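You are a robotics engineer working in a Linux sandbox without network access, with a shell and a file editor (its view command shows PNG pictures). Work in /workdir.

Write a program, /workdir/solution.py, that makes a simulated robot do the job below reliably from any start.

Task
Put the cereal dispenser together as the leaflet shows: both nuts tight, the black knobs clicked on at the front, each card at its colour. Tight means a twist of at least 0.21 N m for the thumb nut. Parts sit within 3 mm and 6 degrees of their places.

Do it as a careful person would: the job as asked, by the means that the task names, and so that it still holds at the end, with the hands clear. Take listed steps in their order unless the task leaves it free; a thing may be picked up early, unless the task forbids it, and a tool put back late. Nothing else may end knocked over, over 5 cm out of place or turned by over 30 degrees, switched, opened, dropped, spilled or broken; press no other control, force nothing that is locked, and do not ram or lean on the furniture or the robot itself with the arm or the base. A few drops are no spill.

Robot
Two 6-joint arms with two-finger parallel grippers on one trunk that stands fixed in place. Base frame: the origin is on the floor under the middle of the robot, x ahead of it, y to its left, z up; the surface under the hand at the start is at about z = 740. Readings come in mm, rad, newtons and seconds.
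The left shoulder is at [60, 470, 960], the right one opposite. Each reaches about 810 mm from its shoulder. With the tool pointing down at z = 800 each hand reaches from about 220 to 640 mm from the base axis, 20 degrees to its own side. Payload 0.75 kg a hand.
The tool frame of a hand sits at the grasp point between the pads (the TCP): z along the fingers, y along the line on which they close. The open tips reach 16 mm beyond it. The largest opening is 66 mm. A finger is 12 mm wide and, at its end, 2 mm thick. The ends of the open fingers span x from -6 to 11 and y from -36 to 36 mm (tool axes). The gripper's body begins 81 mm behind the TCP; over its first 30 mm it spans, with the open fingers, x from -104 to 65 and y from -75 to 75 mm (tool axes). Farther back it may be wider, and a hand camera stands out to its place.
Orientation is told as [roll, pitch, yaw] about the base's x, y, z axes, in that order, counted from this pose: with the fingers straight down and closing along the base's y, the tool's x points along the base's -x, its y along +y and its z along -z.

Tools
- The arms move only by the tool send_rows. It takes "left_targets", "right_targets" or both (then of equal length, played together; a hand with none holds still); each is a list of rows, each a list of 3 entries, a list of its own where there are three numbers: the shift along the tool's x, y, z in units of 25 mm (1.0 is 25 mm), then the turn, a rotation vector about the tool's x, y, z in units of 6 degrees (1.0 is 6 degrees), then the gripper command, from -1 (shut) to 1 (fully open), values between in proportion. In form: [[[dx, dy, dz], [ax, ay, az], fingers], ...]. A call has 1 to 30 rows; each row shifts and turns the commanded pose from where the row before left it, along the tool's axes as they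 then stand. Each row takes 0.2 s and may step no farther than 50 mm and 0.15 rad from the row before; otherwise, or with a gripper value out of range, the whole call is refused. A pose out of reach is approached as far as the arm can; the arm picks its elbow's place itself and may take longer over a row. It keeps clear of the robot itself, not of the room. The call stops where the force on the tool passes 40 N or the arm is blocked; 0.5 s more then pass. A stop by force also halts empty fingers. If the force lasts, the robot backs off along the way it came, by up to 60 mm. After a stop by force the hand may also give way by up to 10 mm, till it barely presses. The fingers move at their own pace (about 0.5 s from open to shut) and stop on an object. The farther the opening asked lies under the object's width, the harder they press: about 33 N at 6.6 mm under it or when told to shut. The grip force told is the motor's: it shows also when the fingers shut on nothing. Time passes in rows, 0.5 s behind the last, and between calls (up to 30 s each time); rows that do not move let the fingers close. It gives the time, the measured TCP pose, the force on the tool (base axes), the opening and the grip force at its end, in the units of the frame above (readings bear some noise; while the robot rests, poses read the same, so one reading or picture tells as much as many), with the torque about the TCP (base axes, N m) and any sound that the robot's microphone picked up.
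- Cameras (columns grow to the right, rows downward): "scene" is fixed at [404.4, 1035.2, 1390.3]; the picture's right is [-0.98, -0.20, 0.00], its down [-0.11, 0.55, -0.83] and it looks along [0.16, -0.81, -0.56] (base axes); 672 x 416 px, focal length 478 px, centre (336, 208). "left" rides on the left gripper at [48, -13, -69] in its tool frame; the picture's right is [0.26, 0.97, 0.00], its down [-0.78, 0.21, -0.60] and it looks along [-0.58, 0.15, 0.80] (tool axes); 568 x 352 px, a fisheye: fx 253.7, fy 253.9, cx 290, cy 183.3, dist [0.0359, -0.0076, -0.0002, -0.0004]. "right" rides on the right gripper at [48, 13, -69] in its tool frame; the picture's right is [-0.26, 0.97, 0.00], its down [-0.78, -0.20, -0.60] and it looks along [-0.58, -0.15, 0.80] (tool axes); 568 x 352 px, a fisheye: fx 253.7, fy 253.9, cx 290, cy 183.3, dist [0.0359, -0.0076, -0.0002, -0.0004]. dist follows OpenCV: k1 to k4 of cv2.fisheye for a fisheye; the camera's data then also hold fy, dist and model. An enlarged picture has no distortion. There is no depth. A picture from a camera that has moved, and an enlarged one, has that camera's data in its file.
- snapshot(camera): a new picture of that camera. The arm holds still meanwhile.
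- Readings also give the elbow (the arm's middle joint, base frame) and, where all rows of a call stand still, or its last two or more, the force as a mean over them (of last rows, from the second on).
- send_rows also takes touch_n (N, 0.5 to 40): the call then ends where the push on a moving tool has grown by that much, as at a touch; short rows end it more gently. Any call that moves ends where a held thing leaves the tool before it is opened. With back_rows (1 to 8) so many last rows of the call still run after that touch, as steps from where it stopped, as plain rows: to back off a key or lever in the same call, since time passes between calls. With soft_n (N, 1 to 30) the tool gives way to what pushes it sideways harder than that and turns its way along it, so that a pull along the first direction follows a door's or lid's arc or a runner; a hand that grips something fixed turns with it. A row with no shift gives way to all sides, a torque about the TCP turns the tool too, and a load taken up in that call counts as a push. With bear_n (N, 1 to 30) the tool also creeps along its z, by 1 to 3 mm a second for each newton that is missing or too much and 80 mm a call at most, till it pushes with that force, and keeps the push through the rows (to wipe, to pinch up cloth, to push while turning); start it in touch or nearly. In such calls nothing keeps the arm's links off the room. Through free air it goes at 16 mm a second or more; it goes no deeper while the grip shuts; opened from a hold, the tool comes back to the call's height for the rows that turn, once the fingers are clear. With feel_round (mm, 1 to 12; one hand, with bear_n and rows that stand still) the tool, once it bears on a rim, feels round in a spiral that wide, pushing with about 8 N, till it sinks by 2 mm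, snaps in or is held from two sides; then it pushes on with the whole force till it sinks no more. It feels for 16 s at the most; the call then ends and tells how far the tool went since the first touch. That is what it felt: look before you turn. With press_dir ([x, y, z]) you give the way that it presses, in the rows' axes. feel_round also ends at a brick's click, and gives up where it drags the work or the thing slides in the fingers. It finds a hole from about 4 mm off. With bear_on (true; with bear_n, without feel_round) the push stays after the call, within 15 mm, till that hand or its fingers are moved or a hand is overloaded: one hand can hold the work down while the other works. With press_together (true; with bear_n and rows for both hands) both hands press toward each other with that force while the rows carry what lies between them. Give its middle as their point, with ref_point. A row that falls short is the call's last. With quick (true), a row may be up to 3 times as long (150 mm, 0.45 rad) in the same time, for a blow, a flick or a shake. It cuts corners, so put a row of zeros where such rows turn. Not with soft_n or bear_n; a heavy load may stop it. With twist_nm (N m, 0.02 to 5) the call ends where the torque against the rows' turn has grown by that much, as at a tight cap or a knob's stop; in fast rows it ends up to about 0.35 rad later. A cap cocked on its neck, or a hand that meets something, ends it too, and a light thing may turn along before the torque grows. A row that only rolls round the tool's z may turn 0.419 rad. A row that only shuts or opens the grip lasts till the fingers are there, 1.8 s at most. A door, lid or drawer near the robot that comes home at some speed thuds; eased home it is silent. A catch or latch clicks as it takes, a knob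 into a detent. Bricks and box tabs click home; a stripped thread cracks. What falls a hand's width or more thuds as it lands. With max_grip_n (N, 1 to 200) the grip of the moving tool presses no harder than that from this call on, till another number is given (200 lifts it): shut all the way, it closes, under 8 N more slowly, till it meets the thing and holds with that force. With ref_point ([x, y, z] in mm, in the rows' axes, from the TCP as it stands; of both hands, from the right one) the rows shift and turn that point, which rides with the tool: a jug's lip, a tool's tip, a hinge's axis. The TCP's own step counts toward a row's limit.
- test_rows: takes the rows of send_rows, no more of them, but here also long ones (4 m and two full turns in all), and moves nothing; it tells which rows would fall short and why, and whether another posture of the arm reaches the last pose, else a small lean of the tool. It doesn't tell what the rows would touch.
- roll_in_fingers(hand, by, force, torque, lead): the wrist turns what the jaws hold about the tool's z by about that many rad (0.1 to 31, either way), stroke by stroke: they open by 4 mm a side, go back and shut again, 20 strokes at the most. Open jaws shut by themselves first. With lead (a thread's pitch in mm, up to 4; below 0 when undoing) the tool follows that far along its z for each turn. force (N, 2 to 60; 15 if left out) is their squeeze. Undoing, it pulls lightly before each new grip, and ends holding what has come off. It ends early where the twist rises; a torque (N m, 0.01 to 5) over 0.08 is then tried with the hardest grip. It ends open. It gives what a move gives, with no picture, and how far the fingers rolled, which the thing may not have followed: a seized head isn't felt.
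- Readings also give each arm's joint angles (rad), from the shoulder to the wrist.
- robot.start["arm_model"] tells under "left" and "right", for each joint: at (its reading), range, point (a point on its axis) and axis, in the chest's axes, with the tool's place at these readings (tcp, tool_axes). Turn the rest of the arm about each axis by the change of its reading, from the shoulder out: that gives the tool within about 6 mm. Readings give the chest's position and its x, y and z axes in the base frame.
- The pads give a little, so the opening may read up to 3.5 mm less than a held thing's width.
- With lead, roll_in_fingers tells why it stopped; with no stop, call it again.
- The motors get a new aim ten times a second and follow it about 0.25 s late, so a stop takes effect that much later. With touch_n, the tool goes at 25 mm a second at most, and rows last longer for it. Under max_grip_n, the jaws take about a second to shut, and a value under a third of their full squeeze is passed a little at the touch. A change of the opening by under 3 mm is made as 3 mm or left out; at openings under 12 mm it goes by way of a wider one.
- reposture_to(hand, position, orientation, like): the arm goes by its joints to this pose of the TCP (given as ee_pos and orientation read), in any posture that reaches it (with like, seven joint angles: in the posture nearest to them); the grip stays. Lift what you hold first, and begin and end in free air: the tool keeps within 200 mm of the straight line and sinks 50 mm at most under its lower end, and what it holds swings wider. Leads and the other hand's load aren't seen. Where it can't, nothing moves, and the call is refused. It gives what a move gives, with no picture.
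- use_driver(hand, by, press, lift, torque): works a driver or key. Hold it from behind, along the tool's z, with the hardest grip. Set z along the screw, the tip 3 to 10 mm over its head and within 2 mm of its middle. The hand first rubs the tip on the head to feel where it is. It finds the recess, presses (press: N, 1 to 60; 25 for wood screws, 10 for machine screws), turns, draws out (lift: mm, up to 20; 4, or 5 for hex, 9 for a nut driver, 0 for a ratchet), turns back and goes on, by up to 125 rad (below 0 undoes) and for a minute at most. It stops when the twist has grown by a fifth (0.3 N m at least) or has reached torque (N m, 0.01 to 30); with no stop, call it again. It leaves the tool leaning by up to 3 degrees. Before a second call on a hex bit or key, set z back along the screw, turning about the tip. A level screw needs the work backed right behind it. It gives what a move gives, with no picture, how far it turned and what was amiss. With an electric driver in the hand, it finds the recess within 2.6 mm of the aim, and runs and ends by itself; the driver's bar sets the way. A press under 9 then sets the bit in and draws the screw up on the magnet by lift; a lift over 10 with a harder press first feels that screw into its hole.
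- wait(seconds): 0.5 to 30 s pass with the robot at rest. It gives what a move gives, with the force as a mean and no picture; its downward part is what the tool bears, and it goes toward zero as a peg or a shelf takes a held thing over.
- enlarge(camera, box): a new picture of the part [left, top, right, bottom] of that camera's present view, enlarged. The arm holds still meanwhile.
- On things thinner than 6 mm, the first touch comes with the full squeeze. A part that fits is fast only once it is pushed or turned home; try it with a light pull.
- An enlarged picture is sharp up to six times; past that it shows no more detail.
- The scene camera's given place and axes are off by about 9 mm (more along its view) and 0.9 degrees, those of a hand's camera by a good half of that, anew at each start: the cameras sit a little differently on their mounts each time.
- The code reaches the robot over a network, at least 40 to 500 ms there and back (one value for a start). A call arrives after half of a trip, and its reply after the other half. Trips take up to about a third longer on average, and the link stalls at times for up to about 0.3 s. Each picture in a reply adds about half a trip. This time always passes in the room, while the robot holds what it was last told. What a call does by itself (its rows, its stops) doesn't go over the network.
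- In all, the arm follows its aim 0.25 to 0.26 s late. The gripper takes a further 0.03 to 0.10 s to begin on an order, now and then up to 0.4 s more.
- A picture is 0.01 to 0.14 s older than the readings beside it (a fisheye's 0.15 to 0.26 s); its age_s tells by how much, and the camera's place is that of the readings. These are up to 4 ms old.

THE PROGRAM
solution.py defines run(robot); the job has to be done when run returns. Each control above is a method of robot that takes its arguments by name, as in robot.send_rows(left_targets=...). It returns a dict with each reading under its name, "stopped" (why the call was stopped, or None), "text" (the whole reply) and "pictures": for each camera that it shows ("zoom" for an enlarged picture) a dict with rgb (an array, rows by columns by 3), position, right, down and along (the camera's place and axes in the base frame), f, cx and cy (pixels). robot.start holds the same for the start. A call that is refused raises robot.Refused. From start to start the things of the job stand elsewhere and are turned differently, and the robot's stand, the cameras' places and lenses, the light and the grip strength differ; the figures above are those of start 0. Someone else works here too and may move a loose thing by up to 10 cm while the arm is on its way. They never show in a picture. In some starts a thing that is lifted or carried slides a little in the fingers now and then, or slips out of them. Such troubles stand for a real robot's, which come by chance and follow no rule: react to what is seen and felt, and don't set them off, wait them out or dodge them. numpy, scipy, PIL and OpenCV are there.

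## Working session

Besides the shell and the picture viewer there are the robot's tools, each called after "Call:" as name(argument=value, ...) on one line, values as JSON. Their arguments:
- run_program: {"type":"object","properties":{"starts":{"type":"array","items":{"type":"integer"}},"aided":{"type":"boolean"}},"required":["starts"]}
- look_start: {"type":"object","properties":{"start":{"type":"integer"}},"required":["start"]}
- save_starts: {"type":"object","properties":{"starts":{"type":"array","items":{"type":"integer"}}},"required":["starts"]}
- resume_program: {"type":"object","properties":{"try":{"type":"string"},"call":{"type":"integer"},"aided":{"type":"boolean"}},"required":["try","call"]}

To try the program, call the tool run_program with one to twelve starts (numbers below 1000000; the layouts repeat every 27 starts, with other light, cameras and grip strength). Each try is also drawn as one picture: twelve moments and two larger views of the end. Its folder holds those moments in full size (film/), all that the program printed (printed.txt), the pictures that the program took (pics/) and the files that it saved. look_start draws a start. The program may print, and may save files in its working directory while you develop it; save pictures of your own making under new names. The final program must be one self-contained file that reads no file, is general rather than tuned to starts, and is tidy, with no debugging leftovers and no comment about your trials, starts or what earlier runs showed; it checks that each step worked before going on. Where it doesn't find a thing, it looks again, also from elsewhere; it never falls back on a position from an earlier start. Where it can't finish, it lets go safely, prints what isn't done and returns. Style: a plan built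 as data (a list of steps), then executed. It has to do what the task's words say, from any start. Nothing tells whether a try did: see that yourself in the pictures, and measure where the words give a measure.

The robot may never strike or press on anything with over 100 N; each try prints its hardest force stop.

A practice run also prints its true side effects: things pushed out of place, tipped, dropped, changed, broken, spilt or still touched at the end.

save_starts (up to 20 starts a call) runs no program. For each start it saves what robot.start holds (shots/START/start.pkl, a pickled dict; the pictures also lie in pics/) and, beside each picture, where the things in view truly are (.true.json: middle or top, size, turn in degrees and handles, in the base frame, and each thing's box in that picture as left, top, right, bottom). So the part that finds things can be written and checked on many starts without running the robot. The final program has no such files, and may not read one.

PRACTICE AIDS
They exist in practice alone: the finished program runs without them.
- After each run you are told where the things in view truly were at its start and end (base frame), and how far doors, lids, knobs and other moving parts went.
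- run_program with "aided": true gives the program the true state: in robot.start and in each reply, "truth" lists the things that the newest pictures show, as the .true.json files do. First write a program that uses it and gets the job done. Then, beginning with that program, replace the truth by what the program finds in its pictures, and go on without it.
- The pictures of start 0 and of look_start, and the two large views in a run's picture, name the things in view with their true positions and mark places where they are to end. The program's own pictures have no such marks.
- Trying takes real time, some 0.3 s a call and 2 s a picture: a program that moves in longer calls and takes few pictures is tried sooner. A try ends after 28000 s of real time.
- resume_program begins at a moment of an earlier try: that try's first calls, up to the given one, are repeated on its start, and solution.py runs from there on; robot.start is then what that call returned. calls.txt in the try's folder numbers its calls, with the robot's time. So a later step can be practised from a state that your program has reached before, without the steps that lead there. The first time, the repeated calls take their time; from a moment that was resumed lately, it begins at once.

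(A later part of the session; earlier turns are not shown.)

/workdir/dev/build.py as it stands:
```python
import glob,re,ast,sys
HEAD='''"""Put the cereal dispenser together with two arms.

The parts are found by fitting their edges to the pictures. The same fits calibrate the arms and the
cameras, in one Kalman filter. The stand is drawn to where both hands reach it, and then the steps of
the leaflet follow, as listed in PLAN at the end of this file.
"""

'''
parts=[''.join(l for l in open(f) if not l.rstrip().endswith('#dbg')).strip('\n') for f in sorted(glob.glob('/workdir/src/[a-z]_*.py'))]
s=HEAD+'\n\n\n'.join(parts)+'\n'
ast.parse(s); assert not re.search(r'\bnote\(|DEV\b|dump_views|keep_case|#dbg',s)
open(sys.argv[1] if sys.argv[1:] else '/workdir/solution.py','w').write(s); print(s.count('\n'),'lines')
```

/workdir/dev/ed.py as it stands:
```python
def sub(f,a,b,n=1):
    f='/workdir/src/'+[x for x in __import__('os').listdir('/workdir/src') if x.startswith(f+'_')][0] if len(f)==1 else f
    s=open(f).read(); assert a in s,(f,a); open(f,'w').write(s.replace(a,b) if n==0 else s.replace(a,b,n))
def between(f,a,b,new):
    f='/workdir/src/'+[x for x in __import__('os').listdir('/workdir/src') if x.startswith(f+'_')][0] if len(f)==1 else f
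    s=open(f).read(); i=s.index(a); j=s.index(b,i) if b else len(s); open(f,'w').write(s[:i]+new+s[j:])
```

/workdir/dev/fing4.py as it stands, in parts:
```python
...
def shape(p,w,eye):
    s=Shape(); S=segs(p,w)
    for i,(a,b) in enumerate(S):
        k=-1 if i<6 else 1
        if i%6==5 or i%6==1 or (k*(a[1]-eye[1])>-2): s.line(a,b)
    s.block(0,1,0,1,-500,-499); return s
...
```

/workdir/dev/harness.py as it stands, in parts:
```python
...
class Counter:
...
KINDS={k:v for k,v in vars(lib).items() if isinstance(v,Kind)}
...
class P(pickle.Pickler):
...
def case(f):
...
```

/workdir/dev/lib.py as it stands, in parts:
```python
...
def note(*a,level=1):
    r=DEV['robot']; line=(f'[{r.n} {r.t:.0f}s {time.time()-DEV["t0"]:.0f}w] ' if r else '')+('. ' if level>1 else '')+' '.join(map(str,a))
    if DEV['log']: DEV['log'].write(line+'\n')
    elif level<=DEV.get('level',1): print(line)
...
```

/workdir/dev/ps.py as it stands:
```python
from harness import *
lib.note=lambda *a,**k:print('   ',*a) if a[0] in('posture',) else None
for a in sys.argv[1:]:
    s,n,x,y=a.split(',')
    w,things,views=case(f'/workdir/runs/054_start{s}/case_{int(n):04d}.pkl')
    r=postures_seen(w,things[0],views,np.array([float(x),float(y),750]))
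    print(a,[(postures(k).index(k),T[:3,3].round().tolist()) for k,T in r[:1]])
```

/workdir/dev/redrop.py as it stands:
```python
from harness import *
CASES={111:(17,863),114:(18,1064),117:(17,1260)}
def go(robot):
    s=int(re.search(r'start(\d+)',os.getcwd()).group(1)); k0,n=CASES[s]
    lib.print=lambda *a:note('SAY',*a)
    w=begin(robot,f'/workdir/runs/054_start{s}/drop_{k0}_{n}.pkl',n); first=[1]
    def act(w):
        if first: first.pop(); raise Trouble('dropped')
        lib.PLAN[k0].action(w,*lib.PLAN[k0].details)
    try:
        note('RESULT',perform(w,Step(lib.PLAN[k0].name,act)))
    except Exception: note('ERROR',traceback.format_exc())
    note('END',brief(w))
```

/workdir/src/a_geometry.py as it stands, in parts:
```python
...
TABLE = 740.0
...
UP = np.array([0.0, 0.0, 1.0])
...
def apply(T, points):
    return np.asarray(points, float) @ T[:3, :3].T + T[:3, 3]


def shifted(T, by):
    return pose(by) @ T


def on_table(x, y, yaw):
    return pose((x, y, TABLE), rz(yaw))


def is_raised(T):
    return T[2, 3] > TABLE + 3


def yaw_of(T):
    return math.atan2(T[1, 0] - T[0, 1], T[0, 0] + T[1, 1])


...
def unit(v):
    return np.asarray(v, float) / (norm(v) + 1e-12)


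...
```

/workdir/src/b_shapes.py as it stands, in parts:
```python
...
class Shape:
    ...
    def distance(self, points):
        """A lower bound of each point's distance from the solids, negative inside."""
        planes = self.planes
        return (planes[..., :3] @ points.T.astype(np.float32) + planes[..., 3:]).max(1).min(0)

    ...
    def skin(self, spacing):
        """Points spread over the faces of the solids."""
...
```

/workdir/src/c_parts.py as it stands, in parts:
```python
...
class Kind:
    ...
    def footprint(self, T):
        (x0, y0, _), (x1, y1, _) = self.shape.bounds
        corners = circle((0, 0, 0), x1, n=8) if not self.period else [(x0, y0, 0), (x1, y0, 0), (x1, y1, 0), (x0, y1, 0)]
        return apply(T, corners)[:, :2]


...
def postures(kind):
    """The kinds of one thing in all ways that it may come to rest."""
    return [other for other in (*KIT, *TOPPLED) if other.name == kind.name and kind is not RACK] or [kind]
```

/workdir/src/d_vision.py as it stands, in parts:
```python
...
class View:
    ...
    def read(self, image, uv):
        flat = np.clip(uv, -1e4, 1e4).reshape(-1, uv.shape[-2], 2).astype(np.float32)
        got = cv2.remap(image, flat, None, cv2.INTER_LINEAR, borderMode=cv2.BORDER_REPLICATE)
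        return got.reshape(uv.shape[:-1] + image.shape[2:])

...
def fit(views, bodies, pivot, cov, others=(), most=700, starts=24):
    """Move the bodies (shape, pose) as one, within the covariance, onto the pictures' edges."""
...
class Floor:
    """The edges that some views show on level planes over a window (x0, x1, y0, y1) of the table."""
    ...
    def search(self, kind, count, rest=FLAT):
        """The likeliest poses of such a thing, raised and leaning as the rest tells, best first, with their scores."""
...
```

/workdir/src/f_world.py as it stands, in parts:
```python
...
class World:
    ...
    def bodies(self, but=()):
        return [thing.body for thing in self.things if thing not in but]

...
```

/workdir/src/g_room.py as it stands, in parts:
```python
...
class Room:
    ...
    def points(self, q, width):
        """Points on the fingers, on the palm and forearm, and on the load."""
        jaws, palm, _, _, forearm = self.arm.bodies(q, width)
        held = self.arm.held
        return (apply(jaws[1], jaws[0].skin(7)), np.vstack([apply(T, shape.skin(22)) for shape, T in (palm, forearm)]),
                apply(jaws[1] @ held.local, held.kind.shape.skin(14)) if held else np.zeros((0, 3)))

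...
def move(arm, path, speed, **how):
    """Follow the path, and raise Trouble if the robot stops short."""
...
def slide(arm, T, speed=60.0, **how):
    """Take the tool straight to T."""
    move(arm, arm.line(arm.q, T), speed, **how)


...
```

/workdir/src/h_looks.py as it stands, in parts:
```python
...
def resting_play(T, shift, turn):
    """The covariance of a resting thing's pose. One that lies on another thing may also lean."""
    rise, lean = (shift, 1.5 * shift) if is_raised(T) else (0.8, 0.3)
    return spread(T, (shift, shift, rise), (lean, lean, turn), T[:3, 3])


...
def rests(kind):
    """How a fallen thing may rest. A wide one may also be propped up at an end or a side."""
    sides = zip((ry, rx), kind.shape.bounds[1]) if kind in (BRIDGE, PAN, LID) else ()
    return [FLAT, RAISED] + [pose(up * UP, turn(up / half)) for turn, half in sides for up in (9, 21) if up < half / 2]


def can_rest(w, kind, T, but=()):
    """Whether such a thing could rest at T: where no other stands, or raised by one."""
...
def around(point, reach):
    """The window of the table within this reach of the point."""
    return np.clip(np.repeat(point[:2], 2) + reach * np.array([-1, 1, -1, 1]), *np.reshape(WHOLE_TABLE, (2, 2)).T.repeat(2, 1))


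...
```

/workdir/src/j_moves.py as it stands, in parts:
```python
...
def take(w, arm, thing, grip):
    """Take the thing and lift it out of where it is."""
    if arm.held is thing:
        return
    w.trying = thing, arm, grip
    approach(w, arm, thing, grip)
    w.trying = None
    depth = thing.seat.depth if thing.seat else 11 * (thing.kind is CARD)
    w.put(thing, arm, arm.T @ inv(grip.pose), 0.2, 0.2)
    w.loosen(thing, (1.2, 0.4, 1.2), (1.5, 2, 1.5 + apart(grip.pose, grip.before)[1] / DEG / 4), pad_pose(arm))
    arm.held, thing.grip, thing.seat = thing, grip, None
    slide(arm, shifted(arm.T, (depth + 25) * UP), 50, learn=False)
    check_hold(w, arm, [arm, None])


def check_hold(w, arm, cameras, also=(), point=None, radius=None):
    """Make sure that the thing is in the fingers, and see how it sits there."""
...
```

```bash
cd /workdir/dev && cat ed.py && python3 - <<'E'
from ed import *
sub('j','''    slide(arm, shifted(arm.T, (depth + 25) * UP), 50, learn=False)
    check_hold(w, arm, [arm, None])
''','''    if not depth:
        draw_out(w, arm)
    slide(arm, shifted(arm.T, (depth + 25) * UP), 50, learn=False)
    check_hold(w, arm, [arm, None])


def draw_out(w, arm):
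    """Draw what the hand has just gripped out from under whatever overhangs it."""
    room = Room(w, arm)
    load = room.points(arm.q, arm.width)[2]

    def covered(heights, by=0.0):
        return room.GRID.read(heights, load + by) > max(load[:, 2].max(), TABLE + TALLEST + 5)

    if covered(room.tight).any():
        away = unit((arm.held.middle - load[covered(room.tight)].mean(0)) * [1, 1, 0])
        by = min(range(15, 76, 15), key=lambda by: covered(room.loose, by * away).sum())
        note("draw out", arm.held.kind.name, by, away)  #dbg
        slide(arm, shifted(arm.T, by * away + 6 * UP), 40, learn=False)
''')
E
sed -n '/^def unit/,/^$/p' ../src/a_geometry.py; cat ../src/c_parts.py | sed -n 1,140p
```

```text
def sub(f,a,b,n=1):
    f='/workdir/src/'+[x for x in __import__('os').listdir('/workdir/src') if x.startswith(f+'_')][0] if len(f)==1 else f
    s=open(f).read(); assert a in s,(f,a); open(f,'w').write(s.replace(a,b) if n==0 else s.replace(a,b,n))
def between(f,a,b,new):
    f='/workdir/src/'+[x for x in __import__('os').listdir('/workdir/src') if x.startswith(f+'_')][0] if len(f)==1 else f
    s=open(f).read(); i=s.index(a); j=s.index(b,i) if b else len(s); open(f,'w').write(s[:i]+new+s[j:])
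def unit(v):
    return np.asarray(v, float) / (norm(v) + 1e-12)

# ------------------------------------------------------------------------------------------------
# The kit. Each part's frame lies under its middle as it rests on the table; -y is its front.
# ------------------------------------------------------------------------------------------------

STATION, POST, AXIS = 58.0, 125.2, 20.0     # the stand's two stations and posts, and their y
POST_TOP, STUD_TOP, SLOT = 105.0, 132.8, -54.0
BRIDGE_TOP = POST_TOP + 12
CHUTE_FOOT = BRIDGE_TOP - 24
THREAD, PITCH = 7.5, 1.25       # how far over the bridge a nut meets its thread, and what a turn takes it down
PADDLES = 9.35      # the y of the paddles' middle on their wheel
SOCKET = 14.5       # how far a knob slips onto its shaft before it has to be pressed
FORWARD, HUB = np.array([0.0, 1.0, 0.0]), np.array([0.0, 0.0, 20.0])       # a wheel's axis, and a point on it


def stand_shape():
    s = Shape()
    s.loop(rect(143, 64.9, 0))
    s.loop(rect(143, 17.3, 19.8, 0, -47.6))
    s.line((-143, 64.9, 13.8), (143, 64.9, 13.8))
    s.loop(rect(101.4, 29.2, 13.8, 0, AXIS), True)
    s.loop(rect(101.4, 29.2, 6.6, 0, AXIS))
    s.outline += list(zip(rect(143, 65, 13), np.roll(rect(143, 65, 13), -1, 0)))
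    s.block(-143, 143, -64.9, 64.9, 0, 6.6)
    s.frame(143, 64.9, [(0, 101.4, AXIS, 29.2)], 0, 13.8)
    s.block(-143, 143, -64.9, -30.3, 0, 19.8)
    for k in (-1, 1):
        s.line((k * 143, -30.3, 13.8), (k * 143, 64.9, 13.8))
        s.line((k * 143, 64.9, 0), (k * 143, 64.9, 13.8))
        s.line((k * 143, -64.9, 0), (k * 143, -64.9, 19.8))
        s.loop(rect(28.6, 2.3, 19.8, k * STATION, SLOT))
        s.loop(np.array([(k * STATION + x * 28.2, -65.3, z) for x, z in ((-1, 5.4), (1, 5.4), (1, 16.3), (-1, 16.3))]))
        for r, low, high, top in ((8.9, 13.8, POST_TOP, 8.9), (3.7, POST_TOP, STUD_TOP, 3.0)):
            s.rod((k * POST, AXIS, low), (k * POST, AXIS, high), r)
            s.ring((k * POST, AXIS, high), top)
        s.ring((k * POST, AXIS, 13.8), 8.9)
    return s


def pan_shape():
    s = Shape()
    for outline in (True, False):       # the rim's inner edge counts twice: the outer one shows only against the dark
        s.loop(rect(98.5, 26.4, 17.9), outline)
    s.loop(rect(99.7, 27.8, 18))
    s.loop(rect(99.8, 28, 2))
    s.loop(rect(97.6, 24.6, 4.1))
    s.frame(99.8, 28, [(0, 98.9, 0, 26.8)], 0.5, 17.5)
    return s


def bridge_shape():
    s = Shape()
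    for half, x in (((141, 29.5), 0), ((23, 23), -STATION), ((23, 23), STATION)):
        low, high = rect(*half, 0.3, x), rect(*half, 11.7, x)
        s.loop(high, True)
        s.loop(low)
        s.sides(low, high)
    for k in (-1, 1):
        s.ring((k * POST, 0, 11.7), 4.3)
    s.frame(141, 29.5, [(k * STATION, 23, 0, 23) for k in (-1, 1)], 0.3, 11.7)
    return s


def box_shape(hx, hy, height):
    s = Shape()
    low, high = rect(hx, hy, 0), rect(hx, hy, height)
    s.loop(high, True)
    s.loop(low)
    s.sides(low, high)
    s.solid(low, high)
    return s


def full_rack_shape():
    s = box_shape(40, 42, 16)
    for k in (-1, 1):
        low, high = rect(28, 2, 16, 0, k * 24), rect(28, 2, 47, 0, k * 24)
        s.loop(high, True)
        s.loop(low)
        s.sides(low, high)
        s.solid(low, high)
    return s


def nut_shape():
    s = Shape()
    for r, low, high in ((8.6, 0, 4.8), (14.05, 4.8, 14.8)):
        s.rod((0, 0, low), (0, 0, high), r)
        s.ring((0, 0, low), r)
    s.ring((0, 0, 14.8), 14.05, outline=True)
    s.ring((0, 0, 14.8), 4.2, outline=True)
    s.ring((0, 0, 0), 4.2)
    return s


def chute_shape():
    s = Shape()
    for k in (-1, 1):
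        for r in (29, 26):
            top = [((k * r, -r, 84), (k * r, r, 84))] + [((m * 5.5, k * r, 84), (m * r, k * r, 84)) for m in (-1, 1)]
            slot = [((m * 5.5, k * r, 84), (m * 5.5, k * r, 50)) for m in (-1, 1)]
            slot.append(((-5.5, k * r, 50), (5.5, k * r, 50)))
            s.edges += top + slot
            s.outline += top
            s.marks += slot + [((k * r, -4, 84), (k * r, 4, 84))]
        s.block(k * 26, k * 29, -29, 29, 24, 84)
        s.block(-29, 29, k * 26, k * 29, 24, 50)
        for m in (-1, 1):
            s.block(m * 5.5, m * 29, k * 26, k * 29, 24, 84)
            s.line((m * 5.5, k * 26, 84), (m * 5.5, k * 29, 84))
    s.loop(rect(28.8, 28.8, 24))
    s.loop(rect(29, 29, 27.8))
    s.loop(rect(20.2, 20.2, 0))
    s.sides(rect(29, 29, 24), rect(29, 29, 84))
    s.solid(rect(20.2, 20.2, 0), rect(22.5, 22.5, 12), rect(22.5, 22.5, 24))
    s.block(-29, 29, -29, 29, 24, 28)
    return s


def wheel_shape():
    s = Shape()
    for a, b in ((-40.5, -14.5), (33.2, 40.5)):
        s.rod((0, a, 20), (0, b, 20), 5)
    for y in (-40.5, 40.5):
        s.ring((0, y, 20), 4.6, FORWARD)
    for k in range(6):
        T = pose((0, 0, 20), ry(k * math.pi / 3))
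        faces = [apply(T, [(5, -14.5, t), (22.4, -14.5, t), (22.4, 33.2, t), (5, 33.2, t)]) for t in (-1.3, 1.3)]
        for face in faces:
            s.sides(face[:-1], face[1:])
        s.solid(*faces, apply(T, [(0, -14.5, 0), (0, 33.2, 0)]))
    for k in (-1, 1):
        corners = [(k * 5, -14.5, 20), (k * 22.4, -14.5, 20), (k * 22.4, 33.2, 20), (k * 5, 33.2, 20)]
        s.outline += list(zip(corners, corners[1:]))
        s.outline += [((k * 5, -40, 20), (k * 5, -14.5, 20)), ((k * 11.2, -14.5, 39), (k * 11.2, 33.2, 39))]
        s.marks += [((k * 4.8, -40, 21.5), (k * 4.8, -24, 21.5)), ((k * 3.5, -40.5, 23.5), (0, -40.5, 24.8))]
    stub = circle((0, 40.5, 20), 4.6, FORWARD)
    s.marks += list(zip(stub, np.roll(stub, -1, 0)))
    return s
```

```bash
cd /workdir/dev && python3 - <<'E'
from ed import *
between('j','    def covered(heights, by=0.0):','\n\ndef check_hold','''    def covered(heights, by=0.0):
        return load[room.GRID.read(heights, load + by) > np.maximum(load[:, 2], TABLE + POST_TOP)]

    under = covered(room.tight)
    if len(under):
        away = unit((arm.held.middle - under.mean(0)) * [1, 1, 0])
        by = min(range(15, 76, 15), key=lambda by: len(covered(room.loose, by * away)))
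        note("free up", "DRAW OUT " + arm.held.kind.name, by, away)  #dbg
        for step in (np.clip(TABLE + POST_TOP - 4 - under[:, 2].max(), 4, 25) * UP, by * away):
            slide(arm, shifted(arm.T, step), 40, learn=False)
''')
E
sed -n '/^def take/,/^def check_hold/p' ../src/j_moves.py; grep -E "SAY|found again|RESULT|ERROR|suspects|candidates" ../runs/060_start117/log.txt | cut -c1-230 | head -70
```

```text
def take(w, arm, thing, grip):
    """Take the thing and lift it out of where it is."""
    if arm.held is thing:
        return
    w.trying = thing, arm, grip
    approach(w, arm, thing, grip)
    w.trying = None
    depth = thing.seat.depth if thing.seat else 11 * (thing.kind is CARD)
    w.put(thing, arm, arm.T @ inv(grip.pose), 0.2, 0.2)
    w.loosen(thing, (1.2, 0.4, 1.2), (1.5, 2, 1.5 + apart(grip.pose, grip.before)[1] / DEG / 4), pad_pose(arm))
    arm.held, thing.grip, thing.seat = thing, grip, None
    if not depth:
        draw_out(w, arm)
    slide(arm, shifted(arm.T, (depth + 25) * UP), 50, learn=False)
    check_hold(w, arm, [arm, None])


def draw_out(w, arm):
    """Draw what the hand has just gripped out from under whatever overhangs it."""
    room = Room(w, arm)
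    load = room.points(arm.q, arm.width)[2]

    def covered(heights, by=0.0):
        return load[room.GRID.read(heights, load + by) > np.maximum(load[:, 2], TABLE + POST_TOP)]

    under = covered(room.tight)
    if len(under):
        away = unit((arm.held.middle - under.mean(0)) * [1, 1, 0])
        by = min(range(15, 76, 15), key=lambda by: len(covered(room.loose, by * away)))
        note("free up", "DRAW OUT " + arm.held.kind.name, by, away)  #dbg
        for step in (np.clip(TABLE + POST_TOP - 4 - under[:, 2].max(), 4, 25) * UP, by * away):
            slide(arm, shifted(arm.T, step), 40, learn=False)


def check_hold(w, arm, cameras, also=(), point=None, radius=None):
[1260 0s 1711w] SAY first hopper on its chute: dropped
[1270 2329s 1730w] . candidates hopper 0.0 0.07/0.08@[354. 377.] 0.08/0.07@[397. 194.] 0.08/0.06@[427. 192.]
[1270 2329s 1730w] . candidates hopper 15.0 0.13/0.14@[514. 408.] 0.08/0.09@[489. 357.] 0.08/0.08@[481. 414.]
[1270 2329s 1730w] . candidates hopper 0.0 0.13/0.13@[476. 333.] 0.09/0.13@[437. 347.] 0.09/0.11@[506. 321.]
[1270 2329s 1731w] . candidates hopper 15.0 0.14/0.26@[515. 409.] 0.10/0.18@[485. 423.] 0.09/0.11@[396. 180.]
[1270 2329s 1731w] . candidates hopper 0.0 0.16/0.13@[431. 193.] 0.14/0.09@[403. 195.] 0.10/0.07@[459. 197.]
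[1270 2329s 1731w] . candidates hopper 15.0 0.16/0.21@[416. 193.] 0.13/0.23@[513. 404.] 0.12/0.22@[534. 426.]
[1270 2329s 1731w] suspects [[437.0, 410.0, 750.0], [347.0, 252.0, 750.0], [591.0, 348.0, 750.0]] [[383.0, 146.0, 765.0]] [[-0.26, 517.73, 412.67, 812.9], [-0.21, 416.55, 193.27, 803.94]]
[1289 2388s 1783w] . candidates hopper 0.0 0.10/0.06@[460. 367.] 0.07/0.05@[494. 353.]
[1289 2388s 1783w] . candidates hopper 15.0 0.10/0.09@[522. 423.] 0.09/0.08@[501. 408.] 0.08/0.09@[543. 396.]
[1289 2388s 1784w] . candidates hopper 0.0 0.11/0.13@[328. 433.] 0.10/0.11@[312. 402.] 0.11/0.07@[432. 205.]
[1289 2388s 1784w] . candidates hopper 15.0 0.12/0.36@[424. 434.] 0.12/0.12@[511. 431.] 0.12/0.08@[534. 396.]
[1289 2388s 1784w] . candidates hopper 0.0 0.11/0.14@[413. 463.] 0.10/0.10@[338. 398.] 0.09/0.09@[353. 372.]
[1289 2388s 1785w] . candidates hopper 15.0 0.15/0.16@[534. 426.] 0.11/0.12@[519. 401.] 0.11/0.09@[487. 339.]
[1289 2388s 1785w] suspects [[425.0, 398.0, 750.0], [323.0, 240.0, 750.0], [611.0, 464.0, 750.0]] [[401.0, 126.0, 765.0], [575.0, 464.0, 765.0]] [[-0.36, 423.68, 434.43, 798.65]]
[1292 2396s 1791w] . candidates hopper 0.0 0.13/0.13@[235. 409.] 0.13/0.09@[234. 453.] 0.12/0.08@[328. 425.]
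[1292 2396s 1791w] . candidates hopper 15.0
[1292 2396s 1792w] . candidates hopper 0.0 0.15/0.11@[319. 108.] 0.14/0.10@[320. 141.] 0.12/0.09@[320. 187.]
[1292 2396s 1792w] . candidates hopper 15.0 0.14/0.30@[424. 434.] 0.16/0.19@[522. 417.]
[1292 2396s 1793w] . candidates hopper 0.0 0.20/0.26@[310. 155.] 0.21/0.24@[310. 201.] 0.20/0.24@[310. 120.]
[1292 2396s 1793w] . candidates hopper 15.0 0.18/0.13@[537. 427.]
[1292 2396s 1793w] suspects [[221.0, 382.0, 750.0], [431.0, 408.0, 750.0], [221.0, 154.0, 750.0]] [[431.0, 144.0, 765.0], [581.0, 466.0, 765.0]] [[-0.3, 423.83, 434.8, 798.38], [-0.26, 310.04, 154.93, 788.03]]
[1323 2464s 1861w] . candidates hopper 0.0 0.13/0.24@[232. 549.] 0.16/0.18@[213. 196.] 0.12/0.10@[307.   8.]
[1323 2464s 1862w] . candidates hopper 15.0
[1323 2464s 1864w] . candidates hopper 0.0 0.17/0.14@[802. 512.] 0.19/0.10@[291. -82.] 0.18/0.10@[759. 511.]
[1323 2464s 1866w] . candidates hopper 15.0 0.18/0.21@[522. 417.]
[1323 2464s 1867w] . candidates hopper 0.0 0.24/0.34@[212. 197.] 0.24/0.25@[310. -27.] 0.24/0.22@[310. -67.]
[1323 2464s 1867w] . candidates hopper 15.0
[1323 2464s 1867w] suspects [[200.0, 240.0, 750.0], [200.0, -250.0, 750.0], [434.0, 408.0, 750.0]] [[428.0, 146.0, 765.0], [586.0, 462.0, 765.0], [378.0, -148.0, 765.0]] [[-0.34, 212.09, 197.16, 788.07], [-0.24, 232.46, 548.87, 78
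[1346 2538s 1933w] . candidates hopper 0.0 0.12/0.10@[293. 132.] 0.10/0.09@[289. 370.] 0.11/0.08@[292. 185.]
[1346 2538s 1933w] . candidates hopper 15.0
[1346 2538s 1933w] . candidates hopper 0.0 0.12/0.21@[199. 351.] 0.12/0.12@[202. 134.] 0.14/0.10@[287. 374.]
[1346 2538s 1933w] . candidates hopper 15.0
[1346 2538s 1933w] . candidates hopper 0.0 0.20/0.25@[310. 134.] 0.16/0.27@[310. 107.] 0.16/0.23@[310. 162.]
[1346 2538s 1934w] . candidates hopper 15.0
[1346 2538s 1934w] suspects [[200.0, 166.0, 750.0], [468.0, 428.0, 750.0], [238.0, 328.0, 750.0]] [[428.0, 134.0, 765.0]] [[-0.25, 309.9, 134.15, 787.81], [-0.21, 199.5, 351.01, 793.77]]
[1373 2618s 2005w] . candidates hopper 0.0
[1373 2618s 2005w] . candidates hopper 15.0 0.09/0.15@[544. 403.] 0.12/0.12@[492. 355.] 0.12/0.09@[518. 346.]
[1373 2618s 2006w] . candidates hopper 0.0 0.13/0.15@[612. 377.] 0.12/0.09@[443. 187.]
[1373 2618s 2006w] . candidates hopper 15.0 0.13/0.24@[510. 409.] 0.13/0.20@[545. 408.] 0.14/0.16@[607. 370.]
[1373 2618s 2006w] . candidates hopper 0.0 0.11/0.15@[615. 392.] 0.10/0.12@[603. 360.]
[1373 2618s 2006w] . candidates hopper 15.0 0.14/0.33@[525. 403.] 0.13/0.15@[514. 378.] 0.12/0.13@[704. 107.]
[1373 2618s 2006w] suspects [[618.0, 314.0, 750.0], [476.0, 228.0, 750.0], [598.0, 114.0, 750.0]] [[500.0, 398.0, 765.0], [420.0, 96.0, 765.0], [420.0, 90.0, 765.0]] [[-0.33, 516.31, 404.59, 804.84], [-0.24, 511.5, 410.06, 808.49]
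[1377 2628s 2017w] found again hopper 2 [536. 428.  12.] 69 lean 7
[1389 2663s 2045w] . candidates hopper 0.0 0.08/0.08@[653. 401.] 0.09/0.07@[432. 493.]
[1389 2663s 2045w] . candidates hopper 15.0 0.15/0.15@[510. 410.] 0.12/0.13@[542. 393.] 0.09/0.14@[431. 423.]
[1389 2663s 2046w] . candidates hopper 0.0 0.16/0.16@[456. 508.]
[1389 2663s 2046w] . candidates hopper 15.0 0.24/0.26@[521. 417.] 0.17/0.27@[458. 505.] 0.18/0.26@[524. 505.]
[1389 2663s 2046w] . candidates hopper 0.0
[1389 2663s 2046w] . candidates hopper 15.0 0.18/0.19@[539. 428.] 0.13/0.16@[526. 406.] 0.12/0.17@[505. 440.]
[1389 2663s 2046w] suspects [[393.0, 460.0, 750.0], [381.0, 294.0, 750.0], [513.0, 576.0, 750.0]] [[555.0, 400.0, 765.0]] [[-0.26, 517.14, 417.61, 811.96]]
[1402 2695s 2075w] . candidates hopper 0.0 0.10/0.08@[612. 547.] 0.10/0.06@[668. 547.] 0.10/0.06@[423. 457.]
[1402 2695s 2075w] . candidates hopper 15.0 0.12/0.13@[511. 410.] 0.11/0.13@[432. 422.] 0.10/0.11@[559. 439.]
[1402 2695s 2076w] . candidates hopper 0.0 0.13/0.09@[658. 508.] 0.14/0.08@[396. 512.]
[1402 2695s 2076w] . candidates hopper 15.0 0.19/0.21@[526. 411.] 0.17/0.18@[516. 507.] 0.15/0.19@[477. 506.]
[1402 2695s 2076w] . candidates hopper 0.0 0.12/0.12@[413. 453.] 0.11/0.11@[512. 529.] 0.10/0.08@[398. 529.]
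[1402 2695s 2077w] . candidates hopper 15.0 0.18/0.17@[534. 428.] 0.15/0.16@[525. 404.] 0.14/0.10@[575. 519.]
[1402 2695s 2077w] suspects [[409.0, 460.0, 750.0], [361.0, 290.0, 750.0], [699.0, 492.0, 750.0]] [[563.0, 382.0, 765.0]] [[-0.21, 526.53, 413.16, 806.86]]
[1409 2709s 2089w] . candidates hopper 0.0 0.14/0.10@[366. 547.] 0.10/0.09@[341. 548.] 0.10/0.09@[393. 547.]
[1409 2709s 2090w] . candidates hopper 15.0 0.15/0.14@[510. 410.] 0.12/0.13@[436. 422.] 0.10/0.09@[525. 450.]
[1409 2709s 2090w] . candidates hopper 0.0 0.15/0.20@[724. 617.] 0.14/0.12@[710. 511.] 0.14/0.08@[408. 513.]
[1409 2709s 2091w] . candidates hopper 15.0 0.15/0.27@[424. 434.] 0.19/0.20@[520. 419.]
[1409 2709s 2091w] . candidates hopper 0.0 0.15/0.15@[428. 439.] 0.13/0.17@[412. 464.] 0.11/0.08@[365. 529.]
[1409 2709s 2092w] . candidates hopper 15.0 0.18/0.17@[536. 432.] 0.15/0.14@[525. 404.] 0.12/0.11@[573. 522.]
[1409 2709s 2092w] suspects [[465.0, 508.0, 750.0], [567.0, 376.0, 750.0], [405.0, 208.0, 750.0]] [[565.0, 370.0, 765.0]] [[-0.27, 424.59, 435.15, 801.66], [-0.2, 723.88, 616.25, 793.87]]
[1433 2750s 2134w] . candidates hopper 0.0 0.14/0.18@[213. 196.] 0.14/0.17@[309. 106.] 0.14/0.08@[366. 548.]
[1433 2750s 2134w] . candidates hopper 15.0 0.15/0.14@[509. 406.]
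[1433 2750s 2136w] . candidates hopper 0.0 0.19/0.16@[291. -81.] 0.17/0.16@[291.  48.] 0.16/0.16@[780. 512.]
[1433 2750s 2137w] . candidates hopper 15.0 0.21/0.21@[520. 418.]
[1433 2750s 2138w] . candidates hopper 0.0 0.23/0.39@[309. -66.] 0.23/0.39@[309. -94.] 0.23/0.37@[212. 197.]
```

Call:
resume_program(try="054_start114", call=1064)

```text
start 114: the program ran to its end; ended at 1810 s after 119 calls; force stops 0; side effects: cd nut0 on the floor; cd nut1 was dropped, not set down; cd hopper0 was dropped, not set down; cd nut0 was dropped, not set down; cd hopper1 was dropped, not set down; picture: runs/061_start114/film.png
truly, at the start (base frame, mm): cereal stand middle [594.0, -126.0, 806.0], turned -29.0 degrees; crumb pan middle [280.0, -107.0, 749.0], turned -90.0 degrees; bridge board middle [371.0, -132.0, 746.0], turned -97.0 degrees; cereal chute middle [302.0, 231.0, 782.0], turned -179.0 degrees; paddle wheel middle [347.0, 114.0, 760.0], turned -98.0 degrees; cereal hopper middle [581.0, 89.0, 789.0], turned 108.0 degrees; hopper lid middle [557.0, 269.0, 756.0], turned -110.0 degrees; cereal chute middle [441.0, -330.0, 782.0], turned -105.0 degrees; paddle wheel middle [318.0, -351.0, 760.0], turned -106.0 degrees; cereal hopper middle [609.0, -371.0, 789.0], turned -82.0 degrees; hopper lid middle [566.0, -542.0, 756.0], turned 97.0 degrees; name card middle [312.0, -477.0, 766.0], turned -86.0 degrees; name card middle [360.0, -473.0, 766.0], turned -86.0 degrees; thumb nut middle [253.0, 85.0, 747.0], turned 97.0 degrees; wheel knob middle [458.0, 102.0, 751.0], turned -65.0 degrees; thumb nut middle [288.0, -265.0, 747.0], turned -82.0 degrees
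truly, at the end (base frame, mm): cereal stand middle [424.0, -13.0, 806.0], turned -86.0 degrees; crumb pan middle [445.0, -13.0, 756.0], turned -87.0 degrees; bridge board middle [443.0, -11.0, 851.0], turned 94.0 degrees; cereal chute middle [440.0, 46.0, 875.0], turned -86.0 degrees; paddle wheel middle [433.0, 46.0, 888.0], turned 94.0 degrees; cereal hopper middle [441.0, 46.0, 958.0], turned -86.0 degrees; hopper lid middle [560.0, 296.0, 756.0], turned -116.0 degrees; cereal chute middle [447.0, -69.0, 875.0], turned -86.0 degrees; paddle wheel middle [438.0, -69.0, 888.0], turned 93.0 degrees; cereal hopper middle [447.0, -68.0, 958.0], turned -86.0 degrees; hopper lid middle [566.0, -542.0, 756.0], turned 97.0 degrees; name card middle [366.0, 42.0, 769.0], turned -87.0 degrees; name card middle [374.0, -74.0, 769.0], turned -87.0 degrees; wheel knob middle [401.0, -72.0, 888.0], turned -87.0 degrees; thumb nut middle [451.0, -136.0, 872.0], turned -159.0 degrees; wheel knob middle [395.0, 44.0, 888.0], turned 94.0 degrees
```

```bash
cd /workdir/dev && ls ../runs/060_start117/case_* | head -8; cat > t117.py <<'E'
from harness import *
lib.note=lambda *a,**k:print('   ',*a) if a[0] in('posture',) else None
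def info(w,thing,kind,T):
    points = apply(T, np.vstack([np.zeros(3), kind.shape.skin(7)]))
    gaps = np.min([shape.distance(apply(inv(P), points)) for shape, P in w.bodies([thing])], 0)
    print('3d',gaps.min().round(1),'fp',min(gap(kind.footprint(T),t.footprint) for t in w.things if t is not thing).round(1),can_rest(w,kind,T,[thing]))
w,things,views=case('/workdir/runs/060_start117/case_1274.pkl'); t=things[0]; k=postures(t.kind)[1]
for y in (124,34,-56,-146):
    T=on_table(423,435,y*DEG); f=fit(views,[(k.shape,T)],T[:3,3],resting_play(T,8,4),w.bodies([t]),most=300,starts=32); T=f.move@T
    print(y,round(f.match,2),round(f.firm,2),T[:3,3].round()); info(w,t,k,T)
w,things,views=case('/workdir/runs/054_start109/case_0485.pkl'); t=things[0]; k=t.kind
print([(x.kind.name,x.T[:2,3].round()) for x in w.things if norm(x.T[:2,3]-[513,271])<220])
floor = Floor(views, around(np.array([511,267,750]), 1.5 * k.shape.radius + 15), 2.0)
for r in rests(k):
    T=on_table(513,271,31*DEG)@r; f=fit(views,[(k.shape,T)],T[:3,3],resting_play(T,4,2),w.bodies([t]),most=300,starts=32); T=f.move@T
    print(round(f.match,2),round(f.firm,2),T[:3,3].round(),T[2,:2].round(2),[(round(s,2),P[:2,3].round().tolist(),round(yaw_of(P)/DEG)) for s,P in floor.search(k,2,r)],end=' '); info(w,t,k,T)
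E
python3 t117.py; sed -n '/^class Floor/,$p' ../src/d_vision.py
```

```text
../runs/060_start117/case_1267.pkl
../runs/060_start117/case_1270.pkl
../runs/060_start117/case_1274.pkl
../runs/060_start117/case_1278.pkl
../runs/060_start117/case_1282.pkl
../runs/060_start117/case_1287.pkl
../runs/060_start117/case_1289.pkl
../runs/060_start117/case_1292.pkl
124 0.06 0.03 [422. 434. 740.]
class Floor:
    """The edges that some views show on level planes over a window (x0, x1, y0, y1) of the table."""

    def __init__(self, views, window, cell=2.0, others=()):
        self.views, self.cell, self.others, self.fields = views, cell, others, {}
        self.xs, self.ys = np.arange(window[0], window[1], cell), np.arange(window[2], window[3], cell)

    def field(self, z):
        """Edge strength times the cosine and sine of twice the direction, z over the table."""
        if z in self.fields:
            return self.fields[z]
        size = len(self.xs), len(self.ys)
        xs, ys = (v[0] + self.cell * (1.5 + 4 * np.arange(-(-len(v) // 4))) for v in (self.xs, self.ys))
        grid = np.stack([*np.meshgrid(xs, ys), np.full((len(ys), len(xs)), TABLE + z)], -1)
        total, weights = np.zeros((size[1], size[0], 2), np.float32), np.full(size[::-1], 0.25, np.float32)

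        def fine(coarse):
            return cv2.resize(coarse.astype(np.float32), None, fx=4, fy=4)[:size[1], :size[0]]

        for view in self.views:
            seen = view.sees(grid.reshape(-1, 3), others=self.others).reshape(grid.shape[:2])
            seen = cv2.erode(seen.astype(np.uint8), np.ones((3, 3), np.uint8))
            if seen.sum() < 4:
                continue
            rays = grid - view.T[:3, 3]
            pixels = self.cell * view.f * np.abs(rays[..., 2]) ** 0.5 / norm(rays, axis=2) ** 1.5
            level = int(np.clip(round(math.log2(np.median(pixels[seen > 0]))), 0, 2))
            image = view.read(view.tones(level), fine(view.project(grid)))
            gx, gy = cv2.Sobel(image, cv2.CV_32F, 1, 0, scale=0.25), cv2.Sobel(image, cv2.CV_32F, 0, 1, scale=0.25)
            a, b = (cv2.transform(m, np.ones((1, 3), np.float32)) for m in (gx * gx - gy * gy, 2 * gx * gy))
            square = cv2.magnitude(a, b) + 1e-9
            power = np.maximum(0, np.sqrt(square) - 0.9 * cv2.blur(np.sqrt(square), (7, 7)) - 0.002)
            weight = fine(seen * np.minimum(1, pixels) ** 2)
            total += cv2.merge([a, b]) * (weight * power / (power + 0.02) / square)[..., None]
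            weights += weight
        self.fields[z] = cv2.split(cv2.GaussianBlur(total / weights[..., None], (0, 0), 0.9))
        return self.fields[z]

    def search(self, kind, count, rest=FLAT):
        """The likeliest poses of such a thing, raised and leaning as the rest tells, best first, with their scores."""
        ends = apply(rest, kind.shape.outline)
        reach = norm(ends[..., :2], axis=2).max()
        pad = int(reach / self.cell) + 2
        length = norm(ends[:, 1] - ends[:, 0], axis=1)
        marks = (np.arange(72) + 0.5) * length.sum() / 72
        edge = np.searchsorted(np.cumsum(length), marks)
        way = (ends[edge, 1] - ends[edge, 0]) / length[edge, None]
        points = ends[edge, 1] - way * (np.cumsum(length)[edge] - marks)[:, None]
        heights = 3 * (points[:, 2] / 3).round()
        fields = {z: [np.pad(part, pad) for part in self.field(z)] for z in np.unique(heights)}
        rows, columns = len(self.ys), len(self.xs)
        best, best_yaw = np.full((rows, columns), -1e9, np.float32), np.zeros((rows, columns), np.float32)
        first, span = (-110 * DEG, 40 * DEG) if kind is LEAFLET else (0, kind.period if rest[2, 2] == 1 else 2 * math.pi)
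        turns = max(1, math.ceil(span * reach / (2.6 * self.cell)))
        for yaw in first + np.arange(turns) * span / turns:
            total = np.zeros((rows, columns), np.float32)
            cells = np.rint(points @ rz(yaw).T / self.cell).astype(int) + pad
            phase = 2 * (np.arctan2(way[:, 1], way[:, 0]) + yaw) + math.pi
            for (i, j, _), z, a in zip(cells, heights, phase):
                for part, factor in zip(fields[z], (math.cos(a), math.sin(a))):
                    cv2.scaleAdd(part[j:j + rows, i:i + columns], factor, total, total)
            best_yaw[total > best] = yaw
            best = np.maximum(best, total)
        return self.peaks(best / len(points), best_yaw, count, np.clip(0.4 * reach, 16, 60), rest)

    def blots(self, radius, count, rest):
        """The places where edges of all directions lie thickest, best first, with their scores."""
        a, b = self.field(rest[2, 3] + 12)
        a, b, both = (cv2.GaussianBlur(part, (0, 0), 0.5 * radius / self.cell) for part in (a, b, cv2.magnitude(a, b)))
        return self.peaks(both - cv2.magnitude(a, b), np.zeros_like(a), count, 2 * radius, rest)

    def peaks(self, scores, yaws, count, spacing, rest):
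        found = []
        for _ in range(count):
            j, i = np.unravel_index(np.argmax(scores), scores.shape)
            found.append((float(scores[j, i]), on_table(self.xs[i], self.ys[j], float(yaws[j, i])) @ rest))
            cv2.circle(scores, (int(i), int(j)), int(spacing / self.cell), -1e9, -1)
        return foundTraceback (most recent call last):
  File "/workdir/dev/t117.py", line 10, in <module>
    print(y,round(f.match,2),round(f.firm,2),T[:3,3].round()); info(w,t,k,T)
                                                               ~~~~^^^^^^^^^
  File "/workdir/dev/t117.py", line 6, in info
    print('3d',gaps.min().round(1),'fp',min(gap(kind.footprint(T),t.footprint) for t in w.things if t is not thing).round(1),can_rest(w,kind,T,[thing]))
                                        ^^^^^^^^^^^^^^^^^^^^^^^^^^^^^^^^^^^^^^^^^^^^^^^^^^^^^^^^^^^^^^^^^^^^^^^^^^^^^^^^^
AttributeError: 'float' object has no attribute 'round'
```

```bash
cd /workdir/dev && sed -i 's/ if t is not thing).round(1)/ if t is not thing)/' t117.py && cat >> t117.py <<'E'
w,things,views=case('/workdir/runs/060_start117/case_1274.pkl')
cv2.imwrite('/tmp/a.png',np.hstack([cv2.resize(v.rgb[...,::-1],(480,400)) for v in views]))
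E
python3 t117.py
```

```text
124 0.06 0.03 [422. 434. 740.]
3d -0.7 fp -19.764278446310414 False
34 0.09 0.06 [421. 440. 740.]
3d -0.7 fp -20.337056973287986 False
-56 0.07 0.05 [431. 441. 740.]
3d 0.5 fp -27.11996109938036 False
-146 0.36 0.32 [426. 436. 740.]
3d 0.4 fp -25.653395064147503 False
[('bridge', array([510., 268.])), ('lid', array([589., 299.])), ('chute', array([599., 127.])), ('wheel', array([371., 422.])), ('leaflet', array([720., 267.])), ('knob', array([451., 187.]))]
0.41 0.26 [518. 271. 741.] [-0.  0.] [(0.32, [520.0, 270.0], 31), (0.2, [422.0, 212.0], 31)] 3d -8.1 fp -86.81647800667491 False
0.78 0.74 [518. 270. 761.] [0.15 0.01] [(0.38, [518.0, 270.0], 31), (0.25, [568.0, 298.0], 31)] 3d -8.2 fp -87.45221304261862 False
0.78 0.74 [518. 270. 761.] [0.14 0.01] [(0.39, [520.0, 268.0], -150), (0.26, [418.0, 212.0], -150)] 3d -8.2 fp -87.47586151829609 False
0.78 0.73 [518. 270. 761.] [0.14 0.01] [(0.53, [518.0, 270.0], -148), (0.23, [568.0, 298.0], -150)] 3d -8.2 fp -87.43989737936116 False
0.78 0.74 [518. 270. 761.] [0.14 0.02] [(0.32, [522.0, 264.0], -152), (0.21, [574.0, 294.0], -152)] 3d -8.2 fp -87.40656931848275 False
```

View /tmp/a.png

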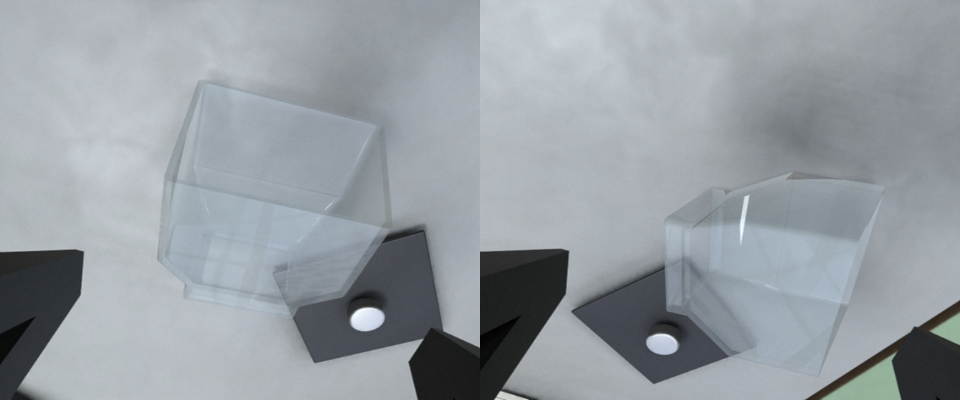

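```bash
cd /workdir/dev && python3 - <<'E'
from ed import *
between('h','    if is_raised(T):\n        points','    return all(gap(kind','''    radius = kind.shape.radius
    if is_raised(T):
        points = apply(T, np.vstack([np.zeros(3), kind.shape.skin(7)]))
        gaps = np.min([shape.distance(apply(inv(P), points)) for shape, P in w.bodies(but)], 0)
        return -max(6, radius / 13) < gaps.min() < 6 and (gaps[0] < 7 or radius > 40)     # a small thing is borne at its middle
    overlap = np.clip(radius / 2.5, 17, 34) if but else max(8, radius / 5)      # one that is looked for again may lie closer
''')
E
sed -n '/^def can_rest/,/^def candidates/p' ../src/h_looks.py; python3 -c "
from harness import *
print([(k.name,round(k.shape.radius)) for k in KINDS.values()])"; cp ../runs/060_start117/case_1274.pkl ../runs/054_start117/case_9274.pkl; python3 ps.py 117,9274,437,410 109,485,511,267 112,632,385,-170 111,879,530,-320 110,526,287,167 108,576,410,-100 | grep -v '^    '; cat finds.py
```

```text
def can_rest(w, kind, T, but=()):
    """Whether such a thing could rest at T: where no other stands, or raised by one."""
    radius = kind.shape.radius
    if is_raised(T):
        points = apply(T, np.vstack([np.zeros(3), kind.shape.skin(7)]))
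        gaps = np.min([shape.distance(apply(inv(P), points)) for shape, P in w.bodies(but)], 0)
        return -max(6, radius / 13) < gaps.min() < 6 and (gaps[0] < 7 or radius > 40)     # a small thing is borne at its middle
    overlap = np.clip(radius / 2.5, 17, 34) if but else max(8, radius / 5)      # one that is looked for again may lie closer
    return all(gap(kind.footprint(T), thing.footprint) >= -overlap for thing in w.things
               if thing not in but and thing.parent not in w.arms)


def candidates(w, floor, kind, count, but=(), rest=FLAT):
[('stand', 170), ('bridge', 144), ('pan', 104), ('rack', 63), ('rack', 59), ('card', 35), ('nut', 21), ('chute', 59), ('wheel', 50), ('knob', 25), ('hopper', 84), ('lid', 72), ('leaflet', 258), ('dispenser', 177), ('nut', 21), ('knob', 25), ('nut', 21), ('knob', 25), ('nut', 21), ('knob', 25), ('chute', 59), ('chute', 59), ('hopper', 93), ('hopper', 84)]
117,9274,437,410 [(1, [426.0, 436.0, 740.0])]
109,485,511,267 [(0, [518.0, 270.0, 760.0])]
112,632,385,-170 [(0, [374.0, -176.0, 740.0])]
111,879,530,-320 [(2, [535.0, -316.0, 739.0])]
110,526,287,167 [(0, [289.0, 166.0, 740.0])]
108,576,410,-100 [(0, [402.0, -87.0, 756.0])]
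import re,glob,sys
rows=[]
for f in sorted(glob.glob(f'/workdir/runs/{sys.argv[1]}_*/log.txt')):
    L=open(f).read().split('\n')
    for i,l in enumerate(L):
        if '] found again' in l and ' posture' in L[i-1]:
            nxt=next((m for m in L[i+1:] if 'SAY' in m or 'gripped' in m),'')
            k=l.split('found again ')[1]
            see=next((m for m in L[i+1:i+12] if '. see '+k.split()[0] in m),'')
            opts=re.findall(r'(\d):(\d+)/([\d.]+)@\[\s*(-?\d+)\s+(-?\d+)\s+(-?\d+)',L[i-1])
            rows.append((k.split()[0],f[-11:-8],l.split()[0][1:],re.sub(r'\.? +',' ',k)[:34],' '.join(f'{o[0]}:{o[1]}/{o[2]}z{o[5]}' for o in opts[:2]),re.sub(r'.*all (\S+ \S+).*',r'\1',see),'ok' if 'gripped' in nxt else nxt[-18:]))
for r in sorted(rows): print(*r[1:],sep='|')
```

```bash
cd /workdir && ls runs/054_start109/drop*; grep -E "DROP" runs/054_start109/log.txt | cut -c1-200
```

```text
runs/054_start109/drop_6_457.pkl
[457 664s 796w] DROP bridge row 10/34 from [511. 267. 873.] to ([513.0, 271.0, 766.0], 31.0, 8, [740.0, 793.0])
```

```bash
cd /workdir && sed -i 's/CASES={/CASES={109:(6,457),/' dev/redrop.py && cat solution.py
```

```text
import sys
sys.path.insert(0,'/workdir/dev')
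import redrop
def run(robot):
    redrop.go(robot)
```

Call:
resume_program(try="054_start109", call=457)

```text
start 109: the program ran to its end; ended at 750 s after 68 calls; force stops 0; side effects: none; picture: runs/062_start109/film.png
truly, at the start (base frame, mm): cereal stand middle [535.0, -70.0, 806.0], turned -90.0 degrees; crumb pan middle [315.0, -88.0, 749.0], turned -87.0 degrees; bridge board middle [402.0, -104.0, 746.0], turned -88.0 degrees; cereal chute middle [596.0, 130.0, 782.0], turned -129.0 degrees; paddle wheel middle [330.0, 159.0, 760.0], turned -59.0 degrees; cereal hopper middle [681.0, -62.0, 789.0], turned 23.0 degrees; hopper lid middle [584.0, 302.0, 756.0], turned 178.0 degrees; cereal chute middle [317.0, -362.0, 782.0], turned -164.0 degrees; paddle wheel middle [381.0, -285.0, 760.0], turned -90.0 degrees; cereal hopper middle [713.0, -240.0, 789.0], turned -66.0 degrees; hopper lid middle [616.0, -441.0, 756.0], turned 59.0 degrees; name card middle [461.0, -515.0, 766.0], turned -84.0 degrees; name card middle [509.0, -510.0, 766.0], turned -84.0 degrees; thumb nut middle [310.0, 70.0, 747.0], turned -59.0 degrees; wheel knob middle [447.0, 188.0, 751.0], turned 15.0 degrees; thumb nut middle [292.0, -241.0, 747.0], turned -90.0 degrees
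truly, at the end (base frame, mm): cereal stand middle [415.0, -5.0, 806.0], turned -86.0 degrees; crumb pan middle [435.0, -4.0, 756.0], turned -86.0 degrees; bridge board middle [435.0, -4.0, 851.0], turned -86.0 degrees; cereal chute middle [596.0, 130.0, 782.0], turned -129.0 degrees; paddle wheel middle [366.0, 424.0, 760.0], turned -104.0 degrees; cereal hopper middle [681.0, -62.0, 789.0], turned 23.0 degrees; hopper lid middle [584.0, 302.0, 756.0], turned 178.0 degrees; cereal chute middle [317.0, -362.0, 782.0], turned -164.0 degrees; paddle wheel middle [381.0, -285.0, 760.0], turned -90.0 degrees; cereal hopper middle [713.0, -240.0, 789.0], turned -66.0 degrees; hopper lid middle [616.0, -441.0, 756.0], turned 59.0 degrees; name card middle [357.0, 49.0, 769.0], turned -86.0 degrees; name card middle [365.0, -66.0, 769.0], turned -86.0 degrees; thumb nut middle [310.0, 70.0, 747.0], turned -59.0 degrees; wheel knob middle [457.0, 172.0, 751.0], turned -13.0 degrees; thumb nut middle [292.0, -241.0, 747.0], turned -90.0 degrees
```

```bash
cd /workdir && grep -E "SAY|found again|RESULT|ERROR|gripped|in hand|DRAW" runs/062_start109/log.txt | cut -c1-170 | head -20
```

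```text
[457 0s 477w] SAY bridge on the posts: dropped
[485 697s 513w] found again bridge 0 [518. 270.  21.] 31 lean 8
[495 715s 525w] gripped bridge left tilt 20 width 58.4 of 59 22.8
[497 716s 527w] in hand bridge [ 0.3  0.1  0.3  0.6  0.  -0.3] [0.69]
[503 729s 540w] in hand bridge [ 0.4  0.1  0.4  0.4  0.  -0.3] [0.66 0.71]
[507 732s 544w] in hand bridge [ 0.4  0.1  0.4  0.3 -0.  -0.3] [0.65 0.69]
[520 746s 558w] in hand bridge [ 0.4  0.1  0.4  0.3  0.  -0.2] [0.66 0.72]
[525 749s 562w] RESULT True
```

```bash
cd /workdir && python3 dev/build.py && cp solution.py dev/solution_063.py && python3 - <<'E'
import ast,builtins,re,collections,symtable
src=open('/workdir/solution.py').read(); tree=ast.parse(src)
ns={}; import types,sys; m=types.ModuleType('s'); sys.modules['s']=m; exec(compile(src,'s','exec'),m.__dict__)
def walk(t):
    for s in t.get_symbols():
        if s.is_global() and s.is_referenced() and s.get_name() not in m.__dict__ and not hasattr(builtins,s.get_name()): print('UNDEFINED',t.get_name(),s.get_name())
    for c in t.get_children(): walk(c)
walk(symtable.symtable(src,'s','exec'))
words=collections.Counter(re.findall(r'[A-Za-z_]\w*',src))
print('unused',[n for n in m.__dict__ if not n.startswith('__') and words[n]<2],[n.name for n in ast.walk(tree) if isinstance(n,ast.FunctionDef) and words[n.name]<2])
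print('longest',max(map(len,src.split('\n'))),'open(' in src, 'truth' in src)
print([l for l in src.split('\n') if l.startswith(('import','from'))])
E
cd dev && python3 fake.py 2>&1 | awk '{print $1,$2,($0 ~ /DRAW/ ? "DRAW":"")}' | tr '\n' ';'
```

```text
3192 lines
unused ['run'] ['run', '__call__']
longest 129 False False
['import contextlib', 'import functools', 'import itertools', 'import math', 'from dataclasses import dataclass, replace', 'import cv2', 'import numpy as np', 'from scipy.spatial import ConvexHull', 'from scipy.spatial.transform import Rotation']
0 ok ;1 ok ;2 ok ;3 ok ;4 ok ;5 ok ;6 ok ;7 ok ;8 ok ;9 ok ;10 ok ;11 ok ;12 ok ;13 ok ;14 ok ;15 ok ;16 ok ;17 ok ;18 ok ;19 ok ;20 ok ;21 ok ;22 ok ;23 ok ;24 ok ;25 ok ;26 ok ;
```

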